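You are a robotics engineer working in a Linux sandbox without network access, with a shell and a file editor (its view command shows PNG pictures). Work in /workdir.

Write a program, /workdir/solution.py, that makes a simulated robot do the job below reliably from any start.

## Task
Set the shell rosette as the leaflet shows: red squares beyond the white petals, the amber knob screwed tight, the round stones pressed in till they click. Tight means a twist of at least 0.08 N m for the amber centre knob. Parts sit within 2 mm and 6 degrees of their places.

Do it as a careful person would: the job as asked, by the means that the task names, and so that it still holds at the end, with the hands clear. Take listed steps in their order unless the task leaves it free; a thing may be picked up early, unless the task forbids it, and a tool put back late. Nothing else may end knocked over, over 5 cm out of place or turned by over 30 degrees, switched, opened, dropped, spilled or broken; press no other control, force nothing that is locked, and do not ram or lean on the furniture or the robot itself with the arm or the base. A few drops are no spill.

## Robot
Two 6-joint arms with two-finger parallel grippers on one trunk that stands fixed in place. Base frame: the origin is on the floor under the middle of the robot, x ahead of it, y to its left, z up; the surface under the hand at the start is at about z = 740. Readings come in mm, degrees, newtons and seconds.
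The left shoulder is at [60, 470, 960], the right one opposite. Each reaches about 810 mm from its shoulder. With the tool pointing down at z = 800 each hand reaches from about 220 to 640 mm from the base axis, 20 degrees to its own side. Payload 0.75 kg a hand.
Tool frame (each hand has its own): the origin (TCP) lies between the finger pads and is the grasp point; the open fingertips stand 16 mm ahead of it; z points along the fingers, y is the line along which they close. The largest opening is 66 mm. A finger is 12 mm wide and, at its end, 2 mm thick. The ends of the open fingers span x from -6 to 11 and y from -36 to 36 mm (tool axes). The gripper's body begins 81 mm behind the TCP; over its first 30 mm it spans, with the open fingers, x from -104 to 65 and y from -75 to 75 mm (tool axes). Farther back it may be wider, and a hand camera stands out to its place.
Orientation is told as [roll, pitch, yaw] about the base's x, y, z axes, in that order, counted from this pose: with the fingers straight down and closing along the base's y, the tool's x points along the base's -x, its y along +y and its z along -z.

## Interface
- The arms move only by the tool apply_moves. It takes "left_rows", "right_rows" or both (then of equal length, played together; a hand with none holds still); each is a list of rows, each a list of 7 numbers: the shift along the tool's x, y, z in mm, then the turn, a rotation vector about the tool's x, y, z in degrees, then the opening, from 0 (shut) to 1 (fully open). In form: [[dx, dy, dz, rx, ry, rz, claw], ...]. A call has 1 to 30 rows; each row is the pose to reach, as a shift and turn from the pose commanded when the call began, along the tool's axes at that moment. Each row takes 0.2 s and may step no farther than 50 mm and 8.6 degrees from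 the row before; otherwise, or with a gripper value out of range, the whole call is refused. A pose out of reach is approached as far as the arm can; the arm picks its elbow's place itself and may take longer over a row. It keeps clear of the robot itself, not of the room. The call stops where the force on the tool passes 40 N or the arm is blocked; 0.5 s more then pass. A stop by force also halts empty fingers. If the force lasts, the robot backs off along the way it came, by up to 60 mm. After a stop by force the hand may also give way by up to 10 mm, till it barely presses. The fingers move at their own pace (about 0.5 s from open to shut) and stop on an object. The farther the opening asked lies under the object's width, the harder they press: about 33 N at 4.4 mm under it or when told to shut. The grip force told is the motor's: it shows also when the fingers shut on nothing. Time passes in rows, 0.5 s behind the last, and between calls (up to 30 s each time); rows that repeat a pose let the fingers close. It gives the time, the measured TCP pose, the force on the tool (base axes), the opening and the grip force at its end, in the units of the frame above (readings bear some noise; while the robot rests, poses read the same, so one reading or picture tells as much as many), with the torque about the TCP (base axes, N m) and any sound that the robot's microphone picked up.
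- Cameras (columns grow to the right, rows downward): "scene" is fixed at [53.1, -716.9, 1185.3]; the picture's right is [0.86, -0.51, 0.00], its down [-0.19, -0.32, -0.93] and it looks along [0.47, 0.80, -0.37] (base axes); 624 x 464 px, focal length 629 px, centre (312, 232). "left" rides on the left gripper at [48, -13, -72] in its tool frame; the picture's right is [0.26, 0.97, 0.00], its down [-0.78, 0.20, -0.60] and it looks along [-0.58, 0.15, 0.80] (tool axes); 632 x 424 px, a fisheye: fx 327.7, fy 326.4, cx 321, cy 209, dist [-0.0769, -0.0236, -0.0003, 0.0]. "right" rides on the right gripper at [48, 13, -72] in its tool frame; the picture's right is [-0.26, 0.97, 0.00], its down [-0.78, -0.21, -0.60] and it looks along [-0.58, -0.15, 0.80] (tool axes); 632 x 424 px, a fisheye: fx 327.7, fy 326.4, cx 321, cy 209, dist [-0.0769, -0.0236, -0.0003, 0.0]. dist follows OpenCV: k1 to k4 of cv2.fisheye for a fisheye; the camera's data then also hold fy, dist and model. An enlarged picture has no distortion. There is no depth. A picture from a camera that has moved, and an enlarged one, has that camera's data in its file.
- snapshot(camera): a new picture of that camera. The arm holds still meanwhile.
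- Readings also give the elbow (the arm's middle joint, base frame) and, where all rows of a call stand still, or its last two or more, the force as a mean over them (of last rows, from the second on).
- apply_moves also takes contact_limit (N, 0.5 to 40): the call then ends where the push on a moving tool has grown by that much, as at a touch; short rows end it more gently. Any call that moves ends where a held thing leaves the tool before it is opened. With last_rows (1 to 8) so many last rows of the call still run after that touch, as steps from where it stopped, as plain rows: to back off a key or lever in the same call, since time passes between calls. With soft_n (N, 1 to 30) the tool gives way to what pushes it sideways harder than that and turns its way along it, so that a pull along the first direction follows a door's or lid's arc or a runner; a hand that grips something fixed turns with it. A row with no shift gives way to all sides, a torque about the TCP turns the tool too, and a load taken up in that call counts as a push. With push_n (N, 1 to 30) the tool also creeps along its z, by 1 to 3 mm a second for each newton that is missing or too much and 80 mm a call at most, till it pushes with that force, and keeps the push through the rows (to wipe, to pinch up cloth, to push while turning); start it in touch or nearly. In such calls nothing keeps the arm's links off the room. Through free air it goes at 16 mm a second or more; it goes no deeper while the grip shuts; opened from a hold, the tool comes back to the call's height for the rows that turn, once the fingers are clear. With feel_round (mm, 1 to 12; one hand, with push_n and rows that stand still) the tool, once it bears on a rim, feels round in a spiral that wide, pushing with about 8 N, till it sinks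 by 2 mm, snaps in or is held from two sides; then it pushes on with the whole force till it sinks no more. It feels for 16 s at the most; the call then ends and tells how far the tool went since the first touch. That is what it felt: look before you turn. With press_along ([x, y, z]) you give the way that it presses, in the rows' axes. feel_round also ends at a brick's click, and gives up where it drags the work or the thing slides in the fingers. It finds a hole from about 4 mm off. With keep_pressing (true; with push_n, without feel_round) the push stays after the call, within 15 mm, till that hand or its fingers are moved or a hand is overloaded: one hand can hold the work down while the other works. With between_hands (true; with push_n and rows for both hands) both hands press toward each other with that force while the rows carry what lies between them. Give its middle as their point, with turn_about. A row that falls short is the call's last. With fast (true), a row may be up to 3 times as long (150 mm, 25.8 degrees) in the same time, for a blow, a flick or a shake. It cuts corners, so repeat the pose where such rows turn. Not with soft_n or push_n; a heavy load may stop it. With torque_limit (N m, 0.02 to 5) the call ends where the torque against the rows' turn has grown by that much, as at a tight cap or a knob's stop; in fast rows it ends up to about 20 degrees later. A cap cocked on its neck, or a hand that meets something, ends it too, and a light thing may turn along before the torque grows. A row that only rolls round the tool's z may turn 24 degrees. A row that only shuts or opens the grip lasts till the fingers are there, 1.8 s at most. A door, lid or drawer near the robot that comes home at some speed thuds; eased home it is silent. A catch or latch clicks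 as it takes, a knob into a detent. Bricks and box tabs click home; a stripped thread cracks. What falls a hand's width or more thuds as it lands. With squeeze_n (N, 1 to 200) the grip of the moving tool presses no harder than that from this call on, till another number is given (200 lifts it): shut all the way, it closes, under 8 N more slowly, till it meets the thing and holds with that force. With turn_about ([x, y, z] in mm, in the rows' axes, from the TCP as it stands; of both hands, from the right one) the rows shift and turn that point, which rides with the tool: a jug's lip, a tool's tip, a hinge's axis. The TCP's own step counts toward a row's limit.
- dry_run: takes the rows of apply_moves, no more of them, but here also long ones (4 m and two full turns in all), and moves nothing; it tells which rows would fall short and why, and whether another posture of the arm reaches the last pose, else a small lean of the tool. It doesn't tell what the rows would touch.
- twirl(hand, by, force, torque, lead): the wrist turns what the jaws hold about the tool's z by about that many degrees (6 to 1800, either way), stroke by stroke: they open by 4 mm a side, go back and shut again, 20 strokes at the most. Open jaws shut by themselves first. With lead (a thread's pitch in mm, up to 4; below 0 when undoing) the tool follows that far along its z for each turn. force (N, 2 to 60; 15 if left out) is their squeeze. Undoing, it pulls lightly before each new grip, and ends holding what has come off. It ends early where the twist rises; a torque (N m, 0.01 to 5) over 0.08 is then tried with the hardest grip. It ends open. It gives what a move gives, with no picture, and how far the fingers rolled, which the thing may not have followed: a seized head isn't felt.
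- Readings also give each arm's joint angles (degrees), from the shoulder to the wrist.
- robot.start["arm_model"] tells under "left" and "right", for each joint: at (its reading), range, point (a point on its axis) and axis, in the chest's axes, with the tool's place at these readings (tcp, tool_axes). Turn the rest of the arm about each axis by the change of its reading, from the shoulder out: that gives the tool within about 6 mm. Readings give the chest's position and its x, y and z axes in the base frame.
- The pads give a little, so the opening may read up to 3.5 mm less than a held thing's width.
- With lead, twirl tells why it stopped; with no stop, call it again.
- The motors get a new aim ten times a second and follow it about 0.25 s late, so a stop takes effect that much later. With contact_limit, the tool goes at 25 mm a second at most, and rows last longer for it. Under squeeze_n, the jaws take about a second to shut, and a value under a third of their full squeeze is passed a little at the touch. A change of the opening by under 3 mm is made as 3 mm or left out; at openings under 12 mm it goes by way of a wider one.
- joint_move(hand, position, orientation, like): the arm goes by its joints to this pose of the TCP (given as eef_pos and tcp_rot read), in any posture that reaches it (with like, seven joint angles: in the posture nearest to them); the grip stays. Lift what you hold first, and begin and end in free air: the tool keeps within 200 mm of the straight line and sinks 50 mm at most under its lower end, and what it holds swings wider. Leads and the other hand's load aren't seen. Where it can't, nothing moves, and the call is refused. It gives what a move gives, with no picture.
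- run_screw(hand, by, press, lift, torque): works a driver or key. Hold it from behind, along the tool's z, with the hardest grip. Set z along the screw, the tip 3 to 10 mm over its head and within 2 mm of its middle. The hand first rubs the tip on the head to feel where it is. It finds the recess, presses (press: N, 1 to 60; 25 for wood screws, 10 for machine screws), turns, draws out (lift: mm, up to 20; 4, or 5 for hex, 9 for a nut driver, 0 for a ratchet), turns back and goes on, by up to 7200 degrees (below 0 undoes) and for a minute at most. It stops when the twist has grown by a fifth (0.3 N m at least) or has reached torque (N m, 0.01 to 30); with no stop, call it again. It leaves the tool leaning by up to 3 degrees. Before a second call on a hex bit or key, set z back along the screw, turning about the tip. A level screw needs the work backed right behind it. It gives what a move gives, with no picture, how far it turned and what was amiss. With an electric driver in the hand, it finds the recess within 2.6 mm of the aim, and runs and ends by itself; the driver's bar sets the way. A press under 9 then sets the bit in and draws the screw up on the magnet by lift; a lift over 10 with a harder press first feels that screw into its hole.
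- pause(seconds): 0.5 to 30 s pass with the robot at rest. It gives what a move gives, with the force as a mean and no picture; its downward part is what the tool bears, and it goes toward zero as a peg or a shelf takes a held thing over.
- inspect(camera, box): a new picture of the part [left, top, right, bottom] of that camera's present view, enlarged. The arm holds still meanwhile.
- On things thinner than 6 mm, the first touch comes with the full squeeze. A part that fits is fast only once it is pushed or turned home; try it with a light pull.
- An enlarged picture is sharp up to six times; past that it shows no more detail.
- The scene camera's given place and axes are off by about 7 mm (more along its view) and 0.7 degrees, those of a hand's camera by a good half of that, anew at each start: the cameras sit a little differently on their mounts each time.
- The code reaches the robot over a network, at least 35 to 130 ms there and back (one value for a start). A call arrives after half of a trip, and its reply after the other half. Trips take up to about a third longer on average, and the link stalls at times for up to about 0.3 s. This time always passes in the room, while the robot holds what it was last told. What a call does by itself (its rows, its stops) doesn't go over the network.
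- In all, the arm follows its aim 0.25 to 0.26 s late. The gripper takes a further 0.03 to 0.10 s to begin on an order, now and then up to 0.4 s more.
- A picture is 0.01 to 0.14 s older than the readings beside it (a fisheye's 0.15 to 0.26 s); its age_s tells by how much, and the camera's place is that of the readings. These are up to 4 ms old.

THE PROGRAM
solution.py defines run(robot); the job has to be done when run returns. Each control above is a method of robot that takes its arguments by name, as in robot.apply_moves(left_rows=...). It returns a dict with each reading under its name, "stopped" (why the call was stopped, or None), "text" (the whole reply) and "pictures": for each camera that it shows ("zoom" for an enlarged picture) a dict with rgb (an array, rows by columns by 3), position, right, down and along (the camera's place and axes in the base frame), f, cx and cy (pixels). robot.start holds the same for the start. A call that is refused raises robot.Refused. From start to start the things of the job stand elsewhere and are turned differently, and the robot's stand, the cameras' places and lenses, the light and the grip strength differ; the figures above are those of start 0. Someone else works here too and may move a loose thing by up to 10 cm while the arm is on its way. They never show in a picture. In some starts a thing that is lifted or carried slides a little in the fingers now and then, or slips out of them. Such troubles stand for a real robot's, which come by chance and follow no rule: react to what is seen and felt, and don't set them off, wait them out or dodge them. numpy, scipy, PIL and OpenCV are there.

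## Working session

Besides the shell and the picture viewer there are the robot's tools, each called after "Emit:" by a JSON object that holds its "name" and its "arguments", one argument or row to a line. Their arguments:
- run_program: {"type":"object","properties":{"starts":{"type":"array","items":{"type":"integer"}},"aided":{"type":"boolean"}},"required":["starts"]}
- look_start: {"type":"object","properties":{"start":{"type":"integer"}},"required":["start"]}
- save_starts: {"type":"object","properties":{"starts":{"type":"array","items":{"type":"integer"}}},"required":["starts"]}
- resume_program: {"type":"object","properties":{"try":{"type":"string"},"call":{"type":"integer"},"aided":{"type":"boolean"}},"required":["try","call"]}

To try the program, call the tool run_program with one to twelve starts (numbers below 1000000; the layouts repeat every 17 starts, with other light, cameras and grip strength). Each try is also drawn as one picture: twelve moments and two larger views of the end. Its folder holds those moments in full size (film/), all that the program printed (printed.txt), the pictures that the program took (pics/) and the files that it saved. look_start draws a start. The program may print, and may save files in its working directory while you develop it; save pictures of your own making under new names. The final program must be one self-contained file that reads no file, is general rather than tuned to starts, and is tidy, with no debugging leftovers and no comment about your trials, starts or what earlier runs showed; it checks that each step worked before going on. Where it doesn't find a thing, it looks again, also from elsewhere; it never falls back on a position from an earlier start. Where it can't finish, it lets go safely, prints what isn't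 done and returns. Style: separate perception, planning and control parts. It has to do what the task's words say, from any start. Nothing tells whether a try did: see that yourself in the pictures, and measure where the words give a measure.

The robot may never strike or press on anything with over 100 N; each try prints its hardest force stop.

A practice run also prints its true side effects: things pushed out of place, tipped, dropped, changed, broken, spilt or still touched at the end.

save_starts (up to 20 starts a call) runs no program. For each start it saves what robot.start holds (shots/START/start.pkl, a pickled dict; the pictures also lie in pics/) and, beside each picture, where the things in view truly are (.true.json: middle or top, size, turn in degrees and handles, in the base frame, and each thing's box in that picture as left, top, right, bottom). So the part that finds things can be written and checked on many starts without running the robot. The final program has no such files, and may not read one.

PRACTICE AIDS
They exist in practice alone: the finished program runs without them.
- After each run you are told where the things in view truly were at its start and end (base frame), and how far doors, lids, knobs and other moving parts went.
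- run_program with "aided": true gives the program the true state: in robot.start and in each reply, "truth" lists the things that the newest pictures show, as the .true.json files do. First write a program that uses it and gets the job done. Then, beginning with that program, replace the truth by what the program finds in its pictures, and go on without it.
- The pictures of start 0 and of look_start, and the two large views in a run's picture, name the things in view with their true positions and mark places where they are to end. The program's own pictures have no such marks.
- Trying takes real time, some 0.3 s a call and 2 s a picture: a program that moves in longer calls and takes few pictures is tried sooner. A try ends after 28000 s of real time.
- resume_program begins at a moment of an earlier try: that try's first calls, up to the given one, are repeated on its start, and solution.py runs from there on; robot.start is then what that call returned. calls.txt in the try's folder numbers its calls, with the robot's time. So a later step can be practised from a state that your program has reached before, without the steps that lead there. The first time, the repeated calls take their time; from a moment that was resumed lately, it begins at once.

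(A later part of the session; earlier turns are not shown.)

```bash
cd /workdir && wc -l src/*.py && cat src/i_job.py
```

```text
   145 src/a_geometry.py
   147 src/b_models.py
   204 src/c_plaque.py
   374 src/d_parts.py
   428 src/e_planning.py
   244 src/f_control.py
   262 src/g_scout.py
   290 src/h_hands.py
   202 src/i_job.py
  2296 total
from h_hands import *
# ======================================================================================
# The job: what comes next
# ======================================================================================


class Job:
    """Works through the leaflet's steps, one move at a time, on what is known of the bench."""

    TEAMS = {"amber": ("amber", "white", "pink"), "white": ("white", "pink"), "pink": ("pink",),
             "teal": ("teal",), "red": ("red", "blue"), "blue": ("blue",)}
    MOST_STEPS, MOST_SETBACKS = 200, 45

    def __init__(self, robot):
        link = Link(robot)
        self.arms, self.bench = [Arm(link, name) for name in ("left", "right")], Bench()
        self.scout = Scout(self.arms, self.bench)
        self.hands = Hands(self.scout)
        self.done = False

    def unfastened(self, most_presses=99):
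        return [part for part in self.bench.parts
                if part.seat is not None and not part.fast and part.presses < most_presses]

    def work(self):
        """Goes on step by step. A picture that can't be made out counts as a setback like any other."""
        setbacks, shaken = 0, False
        for _ in range(self.MOST_STEPS):
            try:
                if not self.bench.charted:
                    self.scout.survey()
                elif shaken:
                    self.recover()
                shaken = False
                self.step()
            except (Setback, ValueError, IndexError, cv2.error) as setback:
                print(f"Setback: {setback}.")
                trace("SETBACK", setback, *[] if isinstance(setback, Setback) else [__import__("traceback").format_exc()])
                setbacks, shaken = setbacks + (1 if self.bench.charted else 10), True
            if self.done or setbacks > self.MOST_SETBACKS:
                return

    def recover(self):
        """Frees the hand, and looks again at the plaque and for parts that have gone missing."""
        scout, bench = self.scout, self.bench
        if scout.active is not None:
            self.hands.stand_clear(scout.active)
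        view, _ = scout.find_plaque(scout.nearest_arm(bench.plaque[:3, 3]))
        scout.take_stock([view])
        while bench.lost:
            scout.look_around(bench.lost.pop())

    def step(self):
        bench = self.bench
        colours = [colour for colour in SHAPES if bench.free_seats(colour)]
        strays = [part for part in bench.loose() if bench.off_plaque(part.place) < -5 and part.tries < 12]
        checkpoint(self.scout)
        if strays:
            part = min(strays, key=self.effort)
            self.carry(part, bench.free_seats(part.colour) * (part.colour in colours[:1] and len(strays) == 1))
        elif self.unfastened(4):
            self.fasten(self.unfastened(4)[0])
        elif colours:
            part = min(bench.loose(colours[0]), key=self.effort, default=None)
            if part is None:
                self.scout.search(colours[0])
            elif self.in_reach(self.team(part)):
                self.carry(part, bench.free_seats(part.colour))
        elif norm(bench.home - bench.plaque[:3, 3]) < 20 or not self.slide(bench.home - bench.plaque[:3, 3]):
            self.look_over()

    def team(self, part):
        """The parts that are best set from the same place of the plaque as this one."""
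        mates = self.bench.loose(*self.TEAMS[part.colour])
        return [part] if part.stranded else [mate for mate in mates if not mate.stranded]

    def effort(self, part):
        """Parts that have given trouble come last, and those lying close to the hand first."""
        hand = (self.scout.active or self.arms[0]).pose()[:3, 3]
        return 300 * part.tries + norm(part.place - hand) * (not part.stranded)

    def in_reach(self, parts):
        """True if the plaque lies well for these parts; else one move is made to get it there."""
        bench = self.bench
        shift = plan_station(bench, self.arms, parts)
        if not shift.any():
            return True
        trace("station", shift)
        in_the_way = [part for part in bench.loose() if part.shunts < 4 and bench.off_plaque(part.place) > 0
                      and swept_distance(bench, shift, part.place) < part.shape.radius + 4]
        if in_the_way:
            part = min(in_the_way, key=self.effort)
            part.shunts += 1
            self.carry(part, [], shift)
            return False
        return not self.slide(shift)

    def slide(self, shift):
        """Drags the plaque by a shift, or by as much of it as one arm can; False if none can."""
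        knob = next((part for part in self.bench.parts if part.seat is not None and part.shape is KNOB), None)
        for share in (1, 0.8, 0.6, 0.4):
            move = plan_drag(self.bench, self.arms, share * shift, knob)
            if move is not None and share * norm(shift) > 5:
                trace("==== drag", share * shift, move.arm.name, angle_between(move.grasp[:3, 2], -EZ))
                self.hands.drag(move, share * shift)
                return True
        return False

    def carry(self, part, seats, swept=np.zeros(3)):
        """Takes a part to one of some seats or a stage nearer to it; without seats, out of the way."""
        bench = self.bench
        trace("====", part.colour, part.place, part.tries, len(seats))
        part.tries += 1
        sure = self.scout.measure(part)
        if part.pose is None:
            part.doubts += 1
            if part.doubts > 1:
                bench.lose(part)
                bench.phantoms.append(Part(part.colour, part.first_place))
            raise Setback(f"it isn't clear how {part} lies")
        part.doubts, part.seat = 0, bench.seat_under(part)
        if part.seat is not None:
            return part.lies_at(bench.plaque @ part.seat)
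        if sure and seats and part.shape in (PETAL, SQUARE) and abs(part.pose[2, 2]) < 0.15 and part.tries % 5:
            move, stroke = plan_topple(bench, self.arms, part)
            if move is not None:
                trace("plan topple", move.arm.name, angle_between((part.pose @ move.grasp)[:3, 2], -EZ))
                return self.hands.topple(move, stroke)
            sure = part.shape is not PETAL
        move = plan_move(bench, self.arms, part, seats, swept) if sure and part.tries % 6 else None
        if move is None and sure and seats and not part.stranded:
            part.stranded = True
            return
        move = move or plan_move(bench, self.arms, part, [], swept, roughly=True)
        if move is None:
            neighbours = [other for other in bench.loose() if other is not part and other.tries <= part.tries
                          and norm(other.place - part.place) < 60]
            if not neighbours:
                raise Setback(f"there is no way to grip {part}")
            return self.carry(min(neighbours, key=lambda other: norm(other.place - part.place)), [])
        trace("plan", move.arm.name, move.seat is not None, "tilt", angle_between((part.pose @ move.grasp)[:3, 2], -EZ),
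              angle_between((move.drop if move.seat is None else bench.plaque @ move.seat @ move.grasp)[:3, 2], -EZ))
        self.hands.pick(move)
        if move.seat is None:
            self.hands.put_down(move)
        elif part.shape is KNOB:
            self.hands.start_knob(move)
        else:
            self.hands.set_stone(move)

    def fasten(self, part):
        """Screws the knob tight, or presses a stone home."""
        if part.shape is KNOB:
            if self.in_reach([]):
                centre = self.bench.plaque[:3, 3]
                self.hands.screw(min(self.arms, key=lambda arm: norm(centre - arm.kinematics.shoulder)), part)
            return
        move = plan_touch(self.bench, self.arms, part, put(part.pose, part.shape.height * EZ))
        if move is not None:
            trace("==== press", move.arm.name, angle_between(move.grasp[:3, 2], -EZ))
            self.hands.press(move)
        elif self.in_reach([]):
            part.presses += 1
            raise Setback(f"{part} can't be reached to press it")

    def look_over(self):
        """The last look at the whole rosette; whatever seems amiss is checked from close by."""
        scout = self.scout
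        view, plaque = scout.find_plaque(scout.nearest_arm(self.bench.plaque[:3, 3]))
        for part in self.bench.parts:
            if part.shape is not KNOB and not part.sits_in(view, plaque):
                arm, used = scout.nearest_arm(part.place), []
                if not any(scout.close_in(arm, part, used) and scout.sees_set(arm, part) for _ in range(2)):
                    part.seat, part.pose, part.fast = None, None, False
                    raise Setback(f"{part} doesn't sit in its setting")
        self.done = True

    def withdraw(self):
        """Lets go, and takes the hands clear."""
        for arm in sorted(self.arms, key=lambda arm: arm is not self.scout.active):
            try:
                self.hands.stand_clear(arm)
            except (Setback, GiveUp):
                self.hands.let_go(arm)
            self.scout.park(arm, self.scout.ALOFT)

    def report(self):
        counts = {colour: len(self.bench.free_seats(colour)) for colour in SHAPES}
        missing = [f"{count} {colour} to set" for colour, count in counts.items() if count]
        missing += [f"{part} to fasten" for part in self.unfastened()]
        missing += ["the last check"] * (not self.done)
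        return f"Not done: {', '.join(missing)}." if missing else "The rosette is set."


def run(robot):
    job = Job(robot)
    for stage in (job.work, job.withdraw):
        try:
            stage()
        except Exception as reason:
            print(f"Stopping: {reason}.")
    print(job.report())
```

```bash
cd /workdir && cat src/h_hands.py
```

```text
from g_scout import *
# ======================================================================================
# Handling: picking, putting down, seating, screwing, pressing and dragging
# ======================================================================================


class Hands:
    """Carries out single moves, and checks each of them."""

    HOVER, STROKE, TIGHT = 24.0, 156.0, 0.19
    DITHER = np.array([0, 0, 1, 1, 1, 1])[:, None] * about(2, 90.0 * np.arange(6))[..., 0]

    def __init__(self, scout):
        self.scout, self.bench = scout, scout.bench

    def hover(self, arm, tool):
        """Goes to a place just above a tool pose."""
        goal = shifted(tool, self.HOVER * EZ)
        if arm.load is None:
            arm.opening = FULL_GAP
        if not self.scout.travel(arm, arm.joints_for(goal), 16) or norm(arm.miss(goal)) > 25:
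            raise Setback("the arm was stopped on its way" + " or lost its load" * (arm.load is not None))

    def rise(self, arm):
        return arm.glide(shifted(arm.pose(), self.HOVER * EZ))

    def close_on(self, arm, tool, width, spare=SPARE):
        """Comes down round a thing and grips it."""
        arm.opening = width + spare
        arm.glide(shifted(tool, 12 * EZ))
        arm.settle(shifted(tool, 12 * EZ), 1.8, 6, tries=2)
        arm.settle(tool, 0.9, 1.4)
        if norm(arm.miss(tool)) > 3.5:
            raise Setback("the fingers don't get down round their aim")
        arm.grip(0)
        trace("shut", arm.gap(), width, arm.miss(tool))
        if not max(width - 5.5, 1.5) < arm.gap() < width + 2.5:
            raise Setback("the fingers didn't close as they should")

    def let_go(self, arm, spare=SPARE):
        """Eases off, opens the fingers a little, and takes them clear."""
        arm.push(0 * EZ)
        arm.grip(arm.gap() + 1.5 + spare)
        if arm.load is not None:
            arm.load.part.held, arm.load = False, None
        self.rise(arm)

    def approach(self, move):
        """Hovers over a loose part, and sees exactly where it lies."""
        arm, part = move.arm, move.part
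        self.hover(arm, part.pose @ move.grasp)
        view = arm.look(part.place + CUBE * part.shape.radius, 4)
        pose, share = refit_part(view, part.colour, part.pose, np.diag([0.02, 0.02, 0.3, 4, 4, 0.02]),
                                 self.bench.floor(part.place))
        trace("pick refit", offset(part.pose, pose), share)
        if share < 0.35 or part.shape.apart(part.pose, pose) > 6:
            raise Setback(f"{part} doesn't lie as it was seen")
        part.lies_at(frame(part.pose[:3, :3], pose[:3, 3]) if part.shape.folds > 4 else pose)

    def topple(self, move, stroke):
        """Strokes a stone that lies on its side forward and up with the shut fingertips, to tip it onto its sole."""
        arm, part = move.arm, move.part
        self.approach(move)
        tool = part.pose @ move.grasp
        arm.grip(0)
        arm.glide(shifted(tool, 10 * EZ))
        arm.settle(tool, 1.5, 1.8)
        trace("topple from", arm.miss(tool))
        arm.glide(shifted(tool, stroke * [0.25, 0.25, 0]), 5)
        arm.glide(shifted(tool, stroke), 5)
        trace("topple to", arm.miss(shifted(tool, stroke)))
        part.place, part.pose = part.place + stroke * [0.7, 0.7, 0], None
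        self.rise(arm)

    def pick(self, move):
        arm, part = move.arm, move.part
        self.approach(move)
        self.close_on(arm, part.pose @ move.grasp, move.width)
        move.grasp = inv(part.pose) @ arm.pose()
        move.grasp[:3, 3] += move.grasp[:3, 1] * centring(part.shape, move.grasp)
        arm.load, part.held = move, True
        if not self.rise(arm):
            raise Setback(f"{part} slipped from the fingers")

    def look_at_load(self, move, points=np.zeros((0, 3))):
        """A picture of the held part, and the part's corners; its place in the fingers is brought up to date."""
        arm, part = move.arm, move.part
        view = arm.look(np.vstack([put(arm.pose() @ inv(move.grasp), part.shape.corners), points]), 12)
        guess, axes = view.tool @ inv(move.grasp), np.kron(np.eye(2), view.tool[:3, :3])
        pose, share = refit_part(view, part.colour, guess, axes @ np.diag([0.02, 0.5, 0.05, 2, 0.01, 1]) @ axes.T)
        if part.shape.folds > 4:
            pose = pose @ frame(about(2, rotvec(inv(pose) @ guess)[2]))
        trace("in hand", axes.T @ offset(guess, pose), share)
        if share > 0.35:
            move.grasp = inv(pose) @ view.tool
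        elif move.seat is not None:
            raise Setback(f"{part} sits badly in the fingers")
        return view, put(pose, part.shape.corners)

    def put_down(self, move):
        arm, part = move.arm, move.part
        self.hover(arm, move.drop)
        self.look_at_load(move)
        lowest = min(put(move.drop @ inv(move.grasp), part.shape.corners)[:, 2].min(),
                     put(move.drop, hand_points(move.width))[:, 2].min())
        tool = shifted(move.drop, (MAT_Z - lowest) * EZ)
        arm.glide(shifted(tool, 4 * EZ), 6)
        for _ in range(2):
            if arm.miss(tool)[2] > 1.2:
                arm.lower(arm.miss(tool)[2] + 1)
        trace("down", arm.miss(tool))
        part.place, part.pose = put(arm.pose() @ inv(move.grasp), part.shape.middle), None
        self.let_go(arm)

    def insert(self, move):
        """Brings the held part into its setting, or the knob on its stud; gives the tool's pose with it home."""
        arm, part, bench = move.arm, move.part, self.bench
        entry = STUD_HEIGHT if part.shape is KNOB else RIM_HEIGHT
        self.hover(arm, bench.plaque @ move.seat @ move.grasp)
        for aside in self.DITHER:
            view, body = self.look_at_load(move, put(bench.plaque @ move.seat, CUBE * [42, 42, 0]))
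            plaque = self.scout.check_plaque(view, [body])
            tool = frame((bench.plaque @ move.seat)[:3, :3], (plaque @ move.seat)[:3, 3] + aside) @ move.grasp
            trace("as held", arm.joints_for(tool), strain(arm, arm.joints_for(tool)), np.degrees(np.arcsin(tool[2, 1])), bench.room(tool, hand_points(move.width - 4 + SPARE), part, 0.05 * (TIP[2] - hand_points(move.width - 4 + SPARE)[:, 2])))
            if not np.isfinite(grasp_costs(bench, arm, part, tool[None], move.width - 4, -3.5, 8)[0]):
                raise Setback(f"{part} can't be set as it is held")
            if arm.miss(tool)[2] > entry + 9:
                arm.glide(shifted(tool, (entry + 5) * EZ))
            arm.settle(shifted(tool, (entry - 1.5) * EZ), 0.6, 3, rise=5.5)
            arm.lower(arm.miss(tool)[2] - entry + RIM_HEIGHT + 2)
            trace("lowered", arm.miss(tool), arm.value("ft_force")[2], tool)
            if arm.miss(tool)[2] > entry - 2.5:
                arm.bear_down(tool, 4)
                trace("pushed", arm.miss(tool), arm.value("ft_force")[2], tool)
            if arm.gap() < move.width - 6:
                raise Setback(f"{part} slipped from the fingers")
            if arm.miss(tool)[2] < entry - 1.3:
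                return tool
            arm.glide(shifted(tool, (entry + 6) * EZ))
        raise Setback(f"{part} doesn't go in")

    def set_stone(self, move):
        """Sets the held stone; a round one is pushed in while the fingers still keep it straight."""
        arm, part = move.arm, move.part
        clicks, snaps = arm.link.clicks, part.shape is ROUND
        tool = self.insert(move)
        for force in (8, 13) * snaps:
            if arm.link.clicks == clicks:
                arm.bear_down(tool, force)
                trace("held press", force, arm.miss(tool), arm.value("ft_force")[2])
        part.seat, part.presses = move.seat, 0
        part.lies_at(self.bench.plaque @ part.seat)
        self.let_go(arm, SPARE - 4)
        part.fast = snaps and arm.link.clicks > clicks

    def press(self, move):
        """Presses on a stone with the shut fingertips: a round one till it clicks, others lightly home."""
        arm, part = move.arm, move.part
        self.hover(arm, part.pose @ move.grasp)
        part.presses += 1
        if not self.scout.sees_set(arm, part) and part.presses == 1:
            part.seat, part.pose = None, None
            raise Setback(f"{part} doesn't sit in its setting")
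        clicks, snaps, highest = arm.link.clicks, part.shape is ROUND, 0
        arm.grip(0)
        for aside in self.DITHER[part.presses::2]:
            tool = shifted(part.pose @ move.grasp, 2 * aside)
            arm.glide(shifted(tool, 7 * EZ))
            arm.settle(tool, 1.0, 3.5, rise=6)
            arm.lower(arm.miss(tool)[2] + 1)
            trace("touch", arm.miss(tool), arm.value("ft_force")[2], tool)
            highest = max(highest, arm.miss(tool)[2])
            for force in (10, 16, 21) if snaps else (5,):
                free = arm.bear_down(tool, force)
                trace("press", force, arm.miss(tool), arm.value("ft_force")[2], tool)
                home = arm.link.clicks > clicks if snaps else arm.miss(tool)[2] < 1.8
                if home or not free or norm(arm.miss(tool)[:2]) > 5:
                    break
            arm.push(0 * EZ)
            if home:
                break
        self.rise(arm)
        part.fast = arm.link.clicks > clicks if snaps else home
        if not part.fast:
            if part.presses > 1 + snaps or highest > 3.6:
                part.seat, part.pose = None, None
            raise Setback(f"{part} doesn't go home")

    def start_knob(self, move):
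        """Puts the knob on its stud and gives it its first turn."""
        arm, twins = move.arm, move.seat @ KNOB.twins
        rolls = arm.joints_for(self.bench.plaque @ twins @ move.grasp)[:, 5]
        move.seat = twins[np.abs(rolls + self.STROKE - 10).argmin()]
        self.insert(move)
        move.part.seat = move.seat
        move.part.lies_at(self.bench.plaque @ move.seat)
        self.turn_knob(arm, self.STROKE)

    def twist(self, arm):
        """The torque against screwing in, with the wrist's own friction (about 0.05 N m) in it."""
        return arm.value("moment")[2]

    def turn_knob(self, arm, roll, force=5.5):
        """One stroke; bearing down keeps the plaque from turning along. True if the twist has ended it."""
        arm.push(-force * EZ)
        for angle in np.linspace(arm.joints()[5], roll, 4)[1:]:
            stiff = not arm.roll(angle, torque_limit=0.15 if roll > 0 else 0.6) or self.twist(arm) > self.TIGHT
            trace("stroke", arm.joints()[5], self.twist(arm) * 1000, arm.gap(), arm.value("ft_force"), arm.value("eef_pos"))
            if stiff:
                break
        self.let_go(arm)
        return stiff

    def take_knob(self, arm, knob, roll):
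        """Grips the knob on its stud with the wrist at an angle; gives how high it still stands."""
        self.hover(arm, knob_grip(self.bench, arm, roll))
        view = arm.look(put(self.bench.plaque, CUBE * [48, 48, 8]), 4)
        height = knob_height(view, self.scout.check_plaque(view))
        if height is None:
            self.bench.lose(knob)
            raise Setback("the knob doesn't stand on its stud")
        self.close_on(arm, knob_grip(self.bench, arm, roll), KNOB_WIDTH)
        return height

    def tighten(self, arm):
        """Turns the gripped knob on in small steps; True once it has borne the full twist."""
        arm.push(-9 * EZ)
        start, hits = arm.joints()[5], 0
        for step in range(1, 12):
            if not arm.roll(start + 3 * step):
                break
            hits += self.twist(arm) > self.TIGHT
            trace("tighten", arm.joints()[5], self.twist(arm) * 1000, arm.gap())
            if hits == 2:
                break
        self.let_go(arm)
        return hits == 2

    def screw(self, arm, knob):
        """Screws the knob down, stroke by stroke, and tightens it."""
        for _ in range(12):
            height = self.take_knob(arm, knob, -self.STROKE)
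            if self.turn_knob(arm, self.STROKE, 8 if height < 2.2 else 5.5):
                height = self.take_knob(arm, knob, 0)
                if self.tighten(arm):
                    if height < 2.8:
                        knob.fast = True
                        return
                    self.take_knob(arm, knob, self.STROKE)
                    self.turn_knob(arm, -self.STROKE)
        raise Setback("the knob doesn't come tight")

    def drag(self, move, shift):
        """Slides the plaque over the mat, by its knob or its stud."""
        arm, bench = move.arm, self.bench
        self.hover(arm, bench.plaque @ move.grasp)
        self.scout.check_plaque(arm.look(put(bench.plaque, CUBE * [55, 55, 0]), 4))
        tool = bench.plaque @ move.grasp
        self.close_on(arm, tool, move.width, SPARE - 3)
        before = arm.miss(tool)
        goal = shifted(tool, before * [1, 1, 0] + shift)
        if arm.glide(goal) and norm(arm.miss(goal)[:2]) > 3:
            arm.glide(shifted(goal, np.clip(-arm.miss(goal), -15, 15) * [1, 1, 0]))
        arm.push(0 * EZ)
        trace("dragged", arm.miss(shifted(tool, shift)), arm.gap(), arm.value("ft_force"))
        bench.move_plaque(shifted(bench.plaque, (arm.miss(tool) - before) * [1, 1, 0]))
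        self.let_go(arm, SPARE - 3)
        arm.grip(FULL_GAP)
        self.scout.check_plaque(arm.look(put(bench.plaque, CUBE * [55, 55, 0]), 4))

    def stand_clear(self, arm):
        """After a setback: frees the hand, and puts down what it still holds."""
        move = arm.load
        if move is not None and arm.gap() < move.width - 7:
            move.part.place = put(arm.pose(), TIP)
            move.part.place[2] = MAT_Z
            self.bench.lose(move.part)
            arm.load = move = None
        low = self.bench.room(arm.pose(), arm.points()) < 10
        if move is None:
            if low:
                self.let_go(arm, SPARE - 4)
            return
        if low:
            self.rise(arm)
        self.scout.find_plaque(arm)
        move.seat, move.drop = None, plan_drop(self.bench, move)
        if move.drop is None:
            raise GiveUp("there is no room to put a part down")
        self.put_down(move)
```

```bash
cd /workdir && cat src/e_planning.py
```

```text
from d_parts import *
# ======================================================================================
# Planning: the bench, free room, routes and viewpoints
# ======================================================================================


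class Part:
    """A part on the bench: roughly placed at first, with a full pose once it is measured."""

    def __init__(self, colour, place):
        self.colour, self.shape = colour, SHAPES[colour]
        self.place, self.first_place, self.pose, self.seat = np.array(place), np.array(place), None, None
        self.held, self.fast, self.stranded = False, False, False
        self.tries, self.doubts, self.presses, self.shunts = 0, 0, 0, 0

    def __str__(self):
        return f"the {self.colour} {self.shape.name}"

    def lies_at(self, pose):
        self.pose, self.place = pose, put(pose, self.shape.middle)

    def sits_in(self, view, plaque):
        """Whether a picture shows this stone set; one that has clicked in only has to be there."""
        check = shows_colour if self.fast and self.shape is ROUND else sits_well
        return check(view, self.colour, plaque @ self.seat)


class Bench:
    """All that is known about the things on the table."""

    STAND_FRONT, STAND_TOP = 165.0, 845.0
    FIRST_LOOKS = frame(place=np.transpose(grid([520, 400], [0, 150, -150], [RIM_Z])))

    def __init__(self):
        """Till the bench is charted, the mat counts as endless, and all beyond the hands' reach as taken up."""
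        self.plaque = self.FIRST_LOOKS[0]
        self.mat, self.mat_half = frame(place=MAT_Z * EZ), np.full(2, 1e3)
        self.leaflet, self.leaflet_half = frame(place=[630, 0, TABLE_Z]), 1e3
        self.charted, self.home = False, None
        self.parts, self.phantoms, self.lost = [], [], []

    def lose(self, part):
        """Strikes a part off the list, and notes where to look for it."""
        self.parts.remove(part)
        self.lost.append(part.place)

    def move_plaque(self, pose):
        self.plaque = pose
        for part in self.parts:
            if part.seat is not None:
                part.lies_at(pose @ part.seat)

    def loose(self, *colours):
        """The known parts that aren't set yet, of the given colours or of any."""
        return [part for part in self.parts if part.seat is None and part.colour in (colours or SHAPES)]

    def free_seats(self, colour):
        taken = [part.seat[:3, 3] for part in self.parts if part.seat is not None]
        return [seat for seat in seats(colour) if all(norm(seat[:3, 3] - place) > 5 for place in taken)]

    def seat_under(self, part):
        """The free seat that a round stone already stands in, or None."""
        if part.shape is not ROUND or angle_between(part.pose[:3, 2], EZ) > 4:
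            return None
        misses = [(seat, (self.plaque @ seat - part.pose)[:3, 3]) for seat in self.free_seats(part.colour)]
        return next((seat for seat, miss in misses if norm(miss[:2]) < 3.5 and abs(miss[2]) < 4), None)

    def levels(self, place):
        """The heights that a part near this place may rest on."""
        edge, brim = self.off_mat(place), self.off_plaque(place)
        levels = {MAT_Z: edge < 20 and brim > -15, TABLE_Z: edge > -20, RIM_Z - RIM_HEIGHT: brim < 10}
        return [level for level, possible in levels.items() if possible]

    def floor(self, place):
        """The height up to which the settings' rims may hide a part near this place."""
        return (RIM_Z + 1.5) * (self.off_plaque(place) < -15)

    def off_mat(self, points):
        return (np.abs(put(inv(self.mat), points)[..., :2]) - self.mat_half).max(-1)

    def off_plaque(self, points):
        return norm(points[..., :2] - self.plaque[:2, 3]) - PLAQUE_RADIUS

    def off_leaflet(self, points):
        local, slope = put(inv(self.leaflet), points), np.radians(LEAFLET_SLOPE)
        front = local[..., 2] * np.cos(slope) - local[..., 0] * np.sin(slope)
        return np.maximum(front, np.maximum(np.abs(local[..., 1]) - self.leaflet_half, local[..., 2] - LEAFLET_HEIGHT))

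    def off_ground(self, points):
        """Distance of points from the table, the mat and the plaque."""
        z = points[..., 2]
        return np.minimum(z - TABLE_Z, np.minimum(np.maximum(z - MAT_Z, self.off_mat(points)),
                                                  np.maximum(z - RIM_Z, self.off_plaque(points))))

    def off_furniture(self, points):
        stand = np.maximum(points[..., 0] - self.STAND_FRONT, points[..., 2] - self.STAND_TOP)
        return np.minimum(stand, self.off_leaflet(points))

    def off_parts(self, points, but=None):
        """Distance of points from the parts; those well above them all count as far."""
        distance = np.full(points.shape[:-1], 999.0)
        low = points[..., 2] < RIM_Z + 70
        near, least = points[low], distance[low]
        for part in self.parts:
            if part is not but and not part.held:
                rough = norm(near - part.place) - part.shape.radius
                close = rough < 10
                if part.pose is not None and close.any():
                    rough[close] = part.shape.distance(put(inv(part.pose), near[close]))
                least = np.minimum(least, rough)
        distance[low] = least
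        return distance

    def room(self, tools, points, but=None, margins=0):
        """For each tool pose, how far the given points of the hand stay from everything."""
        placed = points @ np.swapaxes(tools[..., :3, :3], -1, -2) + tools[..., None, :3, 3]
        around = np.minimum(self.off_ground(placed), self.off_furniture(placed) - 8)
        return (np.minimum(around, self.off_parts(placed, but)) - margins).min(-1)


def tool_axes(yaw, tilt=0, lean=0):
    return about(2, yaw) @ DOWN @ about(1, tilt) @ about(0, lean)


def strain(arm, joints):
    """What a posture costs: it is endless out of reach, and grows near the limits."""
    slack = arm.kinematics.slack(joints)
    cost = 2 * np.exp(-slack / 4) + (joints[..., 3] / 70) ** 2 + (joints[..., 5] / 200) ** 2
    return np.where(slack > 0, cost + 2 * np.exp((12 - joints[..., 4]) / 8), np.inf)


def route(bench, arm, goal, points, margin):
    """Joint places from where the arm is to the goal, raised wherever the hand needs more room."""
    start = arm.joints()
    count = int(np.clip(np.abs((goal - start) * [3, 3, 2, 1, 1, 0.6]).max() / 5, 2, 40)) + 1
    level = arm.pose_at(np.linspace(start, goal, count))
    room = bench.room(level, points)
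    lifts = np.zeros(count)
    need = min(margin, max(room[0], room[-1]) + 0.5 * np.ptp(level[:, :3, 3], axis=0).max())
    for _ in range(30):
        tight = room < need - 0.5
        if not tight.any():
            break
        lifts[tight] += 6
        room[tight] = bench.room(shifted(level[tight], lifts[tight, None] * EZ), points)
    lifts = ndimage.maximum_filter1d(lifts, 3)
    path = arm.joints_for(shifted(level, lifts[:, None] * EZ), 14 + np.minimum(lifts, 14))
    return list(path[int(lifts[0] == 0):]) + [goal] * int(lifts[-1] > 0)


def viewpoints(bench, arm, target, distances, margin, least_steep):
    """Postures that put a target above the fingertips in the picture: joints, sight lines, costs."""
    yaw, tilt, lean, distance = grid(np.arange(-180, 180, 20), np.arange(-45, 31, 15), [-25, 0, 25], distances)
    axes, sight = tool_axes(yaw, tilt, lean), arm.eye[:3, :3] @ about(0, 16)[:, 2]
    tools = frame(axes, target - (axes @ (arm.eye[:3, 3] + distance[:, None] * sight)[..., None])[..., 0])
    joints, lines = arm.joints_for(tools), axes @ sight
    costs = strain(arm, joints)
    good = (costs < 3) & (-lines[:, 2] > least_steep)
    good[good] = bench.room(tools[good], hand_points(FULL_GAP)) > margin
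    travel = norm((joints - arm.joints()) * [1, 1, 1, 1, 1, 0.7])
    return joints[good], lines[good], (0.3 * costs + travel / 150)[good]


# ======================================================================================
# Planning: grasps, and chains of them that bring a part to a seat
# ======================================================================================


SPARE, KNOB_ASIDE, MAT_HOLD, STATION_REACH, PICK_REACH = 10.0, 1.0, 90.0, 578.0, 650.0


class Grasps:
    """The ways to hold one kind of part: tool poses in its frame, widths and costs.

    Seating grasps come from above and keep the fingertips over the rims. The others go all round
    the part; they serve to carry it about and to turn it over. For a part that lies askew, given
    its pose, there are rough grasps instead.
    """

    def __init__(self, shape, askew=None):
        if askew is None:
            rows = [(0, pitch, True) for pitch in ([0] if shape is KNOB else range(-30, 31, 10))]
            rows += itertools.product([0, 90] if shape is PETAL else [0], range(-180, 180, 10), [False])
            table = [self.grasp(shape, *row, flip) for row in rows for flip in (0, 180)]
        else:
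            rows = itertools.product(range(0, 360, 15), range(-30, 31, 15), (4, 1, -2))
            table = [self.rough_grasp(shape, askew, *row) for row in rows]
        self.tools, self.widths, self.costs, self.seating = (np.array(values) for values in zip(*table))

    @staticmethod
    def rough_grasp(shape, pose, yaw, tilt, depth):
        """A grasp with level fingers across a part that lies askew."""
        axes = pose[:3, :3].T @ tool_axes(yaw, tilt)
        extent = (shape.corners - shape.middle) @ axes[:, 1]
        spot = shape.middle + axes[:, 1] * (extent.max() + extent.min()) / 2 - depth * pose[2, :3]
        cost = np.ptp(extent) / 3 + (tilt / 30) ** 2 - depth / 4
        return frame(axes, spot - axes @ TIP), np.ceil(np.ptp(extent)), cost, False

    @staticmethod
    def grasp(shape, turn, pitch, seating, flip):
        axes = about(2, turn) @ about(1, pitch) @ about(2, flip) @ DOWN
        extent = shape.corners @ axes[:, 1]
        touches = np.array([shape.corners[np.abs(extent - end) < 0.01].mean(0) for end in (extent.min(), extent.max())])
        anchor, spot = TIP.copy(), np.r_[touches.mean(0)[:2], shape.waist]
        if not seating:
            spot += axes[:, 2] * (0.28 * shape.waist + np.ptp(touches @ axes[:, 2]) / 2)
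        elif shape is KNOB:
            anchor[0], spot[2] = KNOB_ASIDE, RIM_HEIGHT + 3
        else:
            aside = np.clip(-7 * axes[2, 0], -2.5, 2.5) * (shape is not SQUARE)
            anchor[0] += aside
            spot[2] = RIM_HEIGHT + 0.8 + (5 - abs(aside)) * abs(axes[2, 0])
        cost = (pitch / 28) ** 2 if seating else 0.3 + (turn > 0)
        return frame(axes, spot - axes @ anchor), round(np.ptp(extent), 1), cost, seating


GRASPS = {shape: Grasps(shape) for shape in (PETAL, ROUND, SQUARE, KNOB)}


def grasp_costs(bench, arm, part, tools, widths, least_room=0.8, most_lean=5):
    """What it costs to have the opened fingers round a part at these tool poses; endless if it can't be."""
    lean = np.degrees(np.arcsin(np.abs(tools[..., 2, 1])))
    costs, widths = np.full(lean.shape, np.inf), np.broadcast_to(widths, lean.shape)
    good = (lean < most_lean) & (tools[..., 2, 2] < -0.67)
    costs[good] = strain(arm, arm.joints_for(tools[good])) + (lean[good] / 14) ** 2
    for width in np.unique(widths):
        good = (costs < 6) & (widths == width)
        points = hand_points(width + SPARE)
        room = bench.room(tools[good], points, part, 0.05 * (TIP[2] - points[:, 2]))
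        costs[good] += np.where(room > least_room, 0.7 * np.exp(np.minimum(least_room - room, 0) / 1.5), np.inf)
    return np.where(costs < 6, costs, np.inf)


def centring(shape, grasp):
    """How far a part is off the middle between the fingers, which push it there as they close."""
    extent = put(inv(grasp), shape.corners)[:, 1]
    return (extent.max() + extent.min()) / 2


def knob_grip(bench, arm, roll):
    """The upright tool's pose for turning the knob on its stud, with the wrist at a given angle."""
    spot = bench.plaque[:3, 3] + (11 - RIM_HEIGHT) * EZ
    joints = arm.joints_for(frame(DOWN, spot + TIP[2] * EZ))
    axes = arm.pose_at(np.r_[joints[:5], roll])[:3, :3]
    return frame(axes, spot - axes @ [KNOB_ASIDE, 0, TIP[2]])


def free_spots(bench, arms, part, swept, count=24):
    """Well spread places on the mat where a part could be put down, off the plaque's coming way.

    Those that all the given arms reach come first, and lie closer together.
    """
    x, y = grid(*(np.arange(24 - half, half - 23, 8) for half in bench.mat_half))
    spots = put(bench.mat, np.c_[x, y, 0 * x])
    room = np.minimum(bench.off_parts(spots + 8 * EZ, part), swept_distance(bench, swept, spots) - 8)
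    room = np.minimum(room - part.shape.radius, bench.off_furniture(spots) - 70)
    shared = np.all([within_reach(arm, spots) for arm in arms], 0)
    worth = np.where(room > 8, np.minimum(room, 40) - spots[:, 0] / 25 + 30 * shared, -np.inf)
    chosen = []
    while len(chosen) < count and np.isfinite(worth.max()):
        chosen.append(spots[worth.argmax()])
        worth[norm(spots - chosen[-1]) < np.where(shared & (len(chosen) < 8), 28, 45)] = -np.inf
    return np.array(chosen).reshape(-1, 3)


def within_reach(arm, places):
    return norm((places - arm.kinematics.shoulder)[..., :2]) < PICK_REACH


def swept_distance(bench, shift, points):
    """Distance of points from all that the plaque passes over when it is shifted."""
    away = (points - bench.plaque[:3, 3])[..., :2]
    share = np.clip((away * shift[..., :2]).sum(-1) / (norm(shift) ** 2 + 1e-9), 0, 1)
    return norm(away - share[..., None] * shift[..., :2]) - PLAQUE_RADIUS


def eased(shape, rest, grasp):
    """The tool's pose for putting a part down in one of its ways of resting, and what that costs.

    Where the hand would have to lie too low, the part is let go a little tipped and falls the rest.
    """
    tool = rest @ grasp
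    tilt = np.degrees(np.arctan2(tool[2, 0], -tool[2, 2]))
    tipping = np.clip(tilt, -41, 34) - tilt
    if abs(tipping) > (22 if rest[2, 2] > 0.9 else 16):
        return tool, np.inf
    return shape.resting(rot(tipping * tool[:3, 1]) @ rest[:3, :3]) @ grasp, abs(tipping) / 25


class Move:
    """One pick and place: the arm, the tool's pose in the part's frame, and where the part goes."""

    def __init__(self, arm, part, grasp, width):
        self.arm, self.part, self.grasp, self.width = arm, part, grasp, width
        self.seat = self.drop = None


def plan_move(bench, arms, part, free_seats, swept=np.zeros(3), roughly=False):
    """The first move of the cheapest chain that brings a part to one of some seats, or None.

    The part may be put down on the mat on its way: to turn it over, or to pass it to the other
    hand. Without seats, it is only taken to a free spot.
    """
    shape = part.shape
    grasps = Grasps(shape, part.pose) if roughly else GRASPS[shape]
    twins = shape.twins[:1] if roughly else shape.twins

    def costs(tools, spare=0, **limits):
        return np.array([grasp_costs(bench, arm, part, tools, grasps.widths + spare, **limits) for arm in arms])

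    picks = costs((part.pose @ twins)[:, None] @ grasps.tools, most_lean=22) + grasps.costs
    if not np.isfinite(picks).any():
        return None
    ends = (np.reshape(free_seats, (-1, 1, 4, 4)) @ twins).reshape(-1, 4, 4)
    seatings = costs((bench.plaque @ ends)[:, None] @ grasps.tools, -4, least_room=-2)
    seatings[..., ~grasps.seating] = np.inf
    finish = held = seatings.min(1, initial=np.inf)
    if (picks.min(1) + finish).min() > 4.5:
        spots = free_spots(bench, arms, part, swept)
        spots = spots[norm(spots - part.place) > 30 * roughly]
        rests = shape.resting(part.pose[:3, :3])[None] if roughly else shape.rests
        yaws = np.arange(0, 360, 30)
        places = frame(about(2, yaws), spots[:, None, None])[..., None, :, :]
        easings = [[eased(shape, rest, grasp) for grasp in grasps.tools] for rest in rests]
        drop_tools, tippings = (np.array([[entry[k] for entry in row] for row in easings])[:, None] for k in (0, 1))
        drop_tools = places @ drop_tools
        drops = costs(drop_tools) + tippings + norm(spots - part.place)[:, None, None, None] / 400
        if len(ends):
            repicks = np.where(tippings > 0, np.inf, drops) + grasps.costs + 3
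            for _ in range(4):
                lying = (repicks + held[:, None, None, None]).min((0, -1))
                for shift in range(0, len(yaws), max(1, len(yaws) // shape.folds)):
                    lying[:, :2] = np.minimum(lying[:, :2], np.roll(lying[:, :2], shift, -1))
                totals = drops + lying[..., None]
                held = np.minimum(finish, totals.min((1, 2, 3), initial=np.inf))
        else:
            totals, held = drops, drops.min((1, 2, 3), initial=np.inf)
    chains = picks + held[:, None]
    hand, twin, way = np.unravel_index(chains.argmin(), chains.shape)
    if not np.isfinite(chains.min()):
        return None
    move = Move(arms[hand], part, twins[twin] @ grasps.tools[way], grasps.widths[way])
    if finish[hand, way] <= held[hand, way]:
        move.seat = ends[seatings[hand, :, way].argmin()] @ inv(twins[twin])
    else:
        options = totals[hand, ..., way]
        move.drop = drop_tools[..., way, :, :][np.unravel_index(options.argmin(), options.shape)]
    return move


def plan_station(bench, arms, parts):
    """The shift of the plaque that brings it into one arm's easy reach for the given parts.

    Parts beyond that arm's reach have to be passed to it, which can't be done with stranded ones.
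    """
    x, y = grid(np.arange(-200, 101, 8), np.arange(-280, 281, 8))
    shifts = np.c_[x, y, 0 * x]
    places, length = bench.plaque[:3, 3] + shifts, norm(shifts)
    costs = np.where(length > 0, 1.2 + length / 120, 0)
    for part in bench.parts:
        if part.seat is None:
            costs += 1.3 * (swept_distance(bench, shifts, part.place) < part.shape.radius + 4) * (length > 0)
    costs[(bench.off_mat(places) > -MAT_HOLD) & (length > 0)] = np.inf
    costs[(bench.off_leaflet(places) < PLAQUE_RADIUS + 25) & (length > 0)] = np.inf
    options = []
    for arm in arms:
        reach = norm((places - arm.kinematics.shoulder)[:, :2]) + 10 * (length > 0)
        passing = sum(1.3 * (not within_reach(arm, part.place))
                      + 20 * (part.stranded and part.place[1] * arm.side < 0) for part in parts)
        options.append(costs + passing + np.maximum(reach - STATION_REACH, 0))
    return shifts[np.min(options, 0).argmin()]


def plan_drag(bench, arms, shift, knob):
    """The arm and the tool's pose for dragging the plaque by its knob, or else by its stud; or None."""
    heights, width = ([10, 13, 15], 28) if knob else ([2.5], 6)
    yaw, tilt, height = grid(np.arange(0, 360, 7.5), np.arange(-40, 41, 5), heights)
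    axes = tool_axes(yaw, tilt)
    anchors = TIP + np.clip(-7 * axes[:, 2, :1], -2.5, 2.5) * EX
    tools = frame(axes, bench.plaque[:3, 3] + (height[:, None] - RIM_HEIGHT) * EZ - (axes @ anchors[..., None])[..., 0])
    costs, start = np.array([(tilt / 30) ** 2 + height / 10] * len(arms)), bench.plaque
    for share in (0, 0.5, 1):
        bench.move_plaque(shifted(start, share * shift))
        costs += [grasp_costs(bench, arm, knob, shifted(tools, share * shift), width - 3 * bool(knob),
                              0.5 if knob else -4.2) / 2 for arm in arms]
    bench.move_plaque(start)
    hand, best = np.unravel_index(costs.argmin(), costs.shape)
    return Move(arms[hand], knob, inv(start) @ tools[best], width) if np.isfinite(costs.min()) else None


def plan_touch(bench, arms, part, spot, stroke=np.zeros(3)):
    """The arm and the tool's pose that put the shut fingertips at a spot, with room for a stroke; or None."""
    yaw, tilt = grid(np.arange(0, 360, 15), np.arange(-35, 36, 2.5))
    axes, points = tool_axes(yaw, tilt), hand_points(0)
    anchors = TIP + np.clip(-12 * axes[:, 2, :1], -4, 4) * EX
    tools = frame(axes, spot - (axes @ anchors[..., None])[..., 0])
    free = bench.room(shifted(tools, stroke), points, part) > 2
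    if stroke.any():
        free &= bench.room(tools, points) > 2
    costs = []
    for arm in arms:
        joints = arm.joints_for(tools)
        effort = np.maximum(strain(arm, joints), strain(arm, arm.joints_for(shifted(tools, stroke))))
        costs.append(np.where(free, effort + (tilt / 14) ** 2 + norm(joints - arm.joints()) / 150, np.inf))
    hand, best = np.unravel_index(np.argmin(costs), np.shape(costs))
    return Move(arms[hand], part, inv(part.pose) @ tools[best], 0) if np.isfinite(np.min(costs)) else None


def plan_topple(bench, arms, part):
    """The touch, and the stroke, that tip a stone from its side onto its sole; the touch may be None."""
    shape, forward = part.shape, unit(part.pose[:3, 2] * [-1, -1, 0])
    heights = put(part.pose, shape.corners)[:, 2]
    landing, stroke = part.place + 17 * forward, (shape.height + 10) * forward + 12 * EZ
    room = min(bench.off_parts(landing[None], part)[0], bench.off_plaque(landing)) - shape.radius
    if room < 0 or abs(heights.min() - MAT_Z) > 4 or bench.off_mat(landing) > -14:
        return None, stroke
    spot = np.r_[(put(part.pose, [-3 * (shape is PETAL), 0, 0]) - stroke)[:2], MAT_Z + 0.35 * np.ptp(heights)]
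    return plan_touch(bench, arms, part, spot, stroke), stroke


def plan_drop(bench, move):
    """The tool's pose for putting a held part down on a free spot, as level as it is now; or None."""
    arm, part = move.arm, move.part
    spots = free_spots(bench, [arm], part, np.zeros(3))
    lying = part.shape.resting((arm.pose() @ inv(move.grasp))[:3, :3])
    tools = frame(about(2, np.arange(0, 360, 15)), spots[:, None]) @ lying @ move.grasp
    costs = grasp_costs(bench, arm, part, tools, move.width, -3, 30) + norm(tools[..., :3, 3] - arm.pose()[:3, 3]) / 200
    return tools[np.unravel_index(costs.argmin(), costs.shape)] if np.isfinite(costs).any() else None
```

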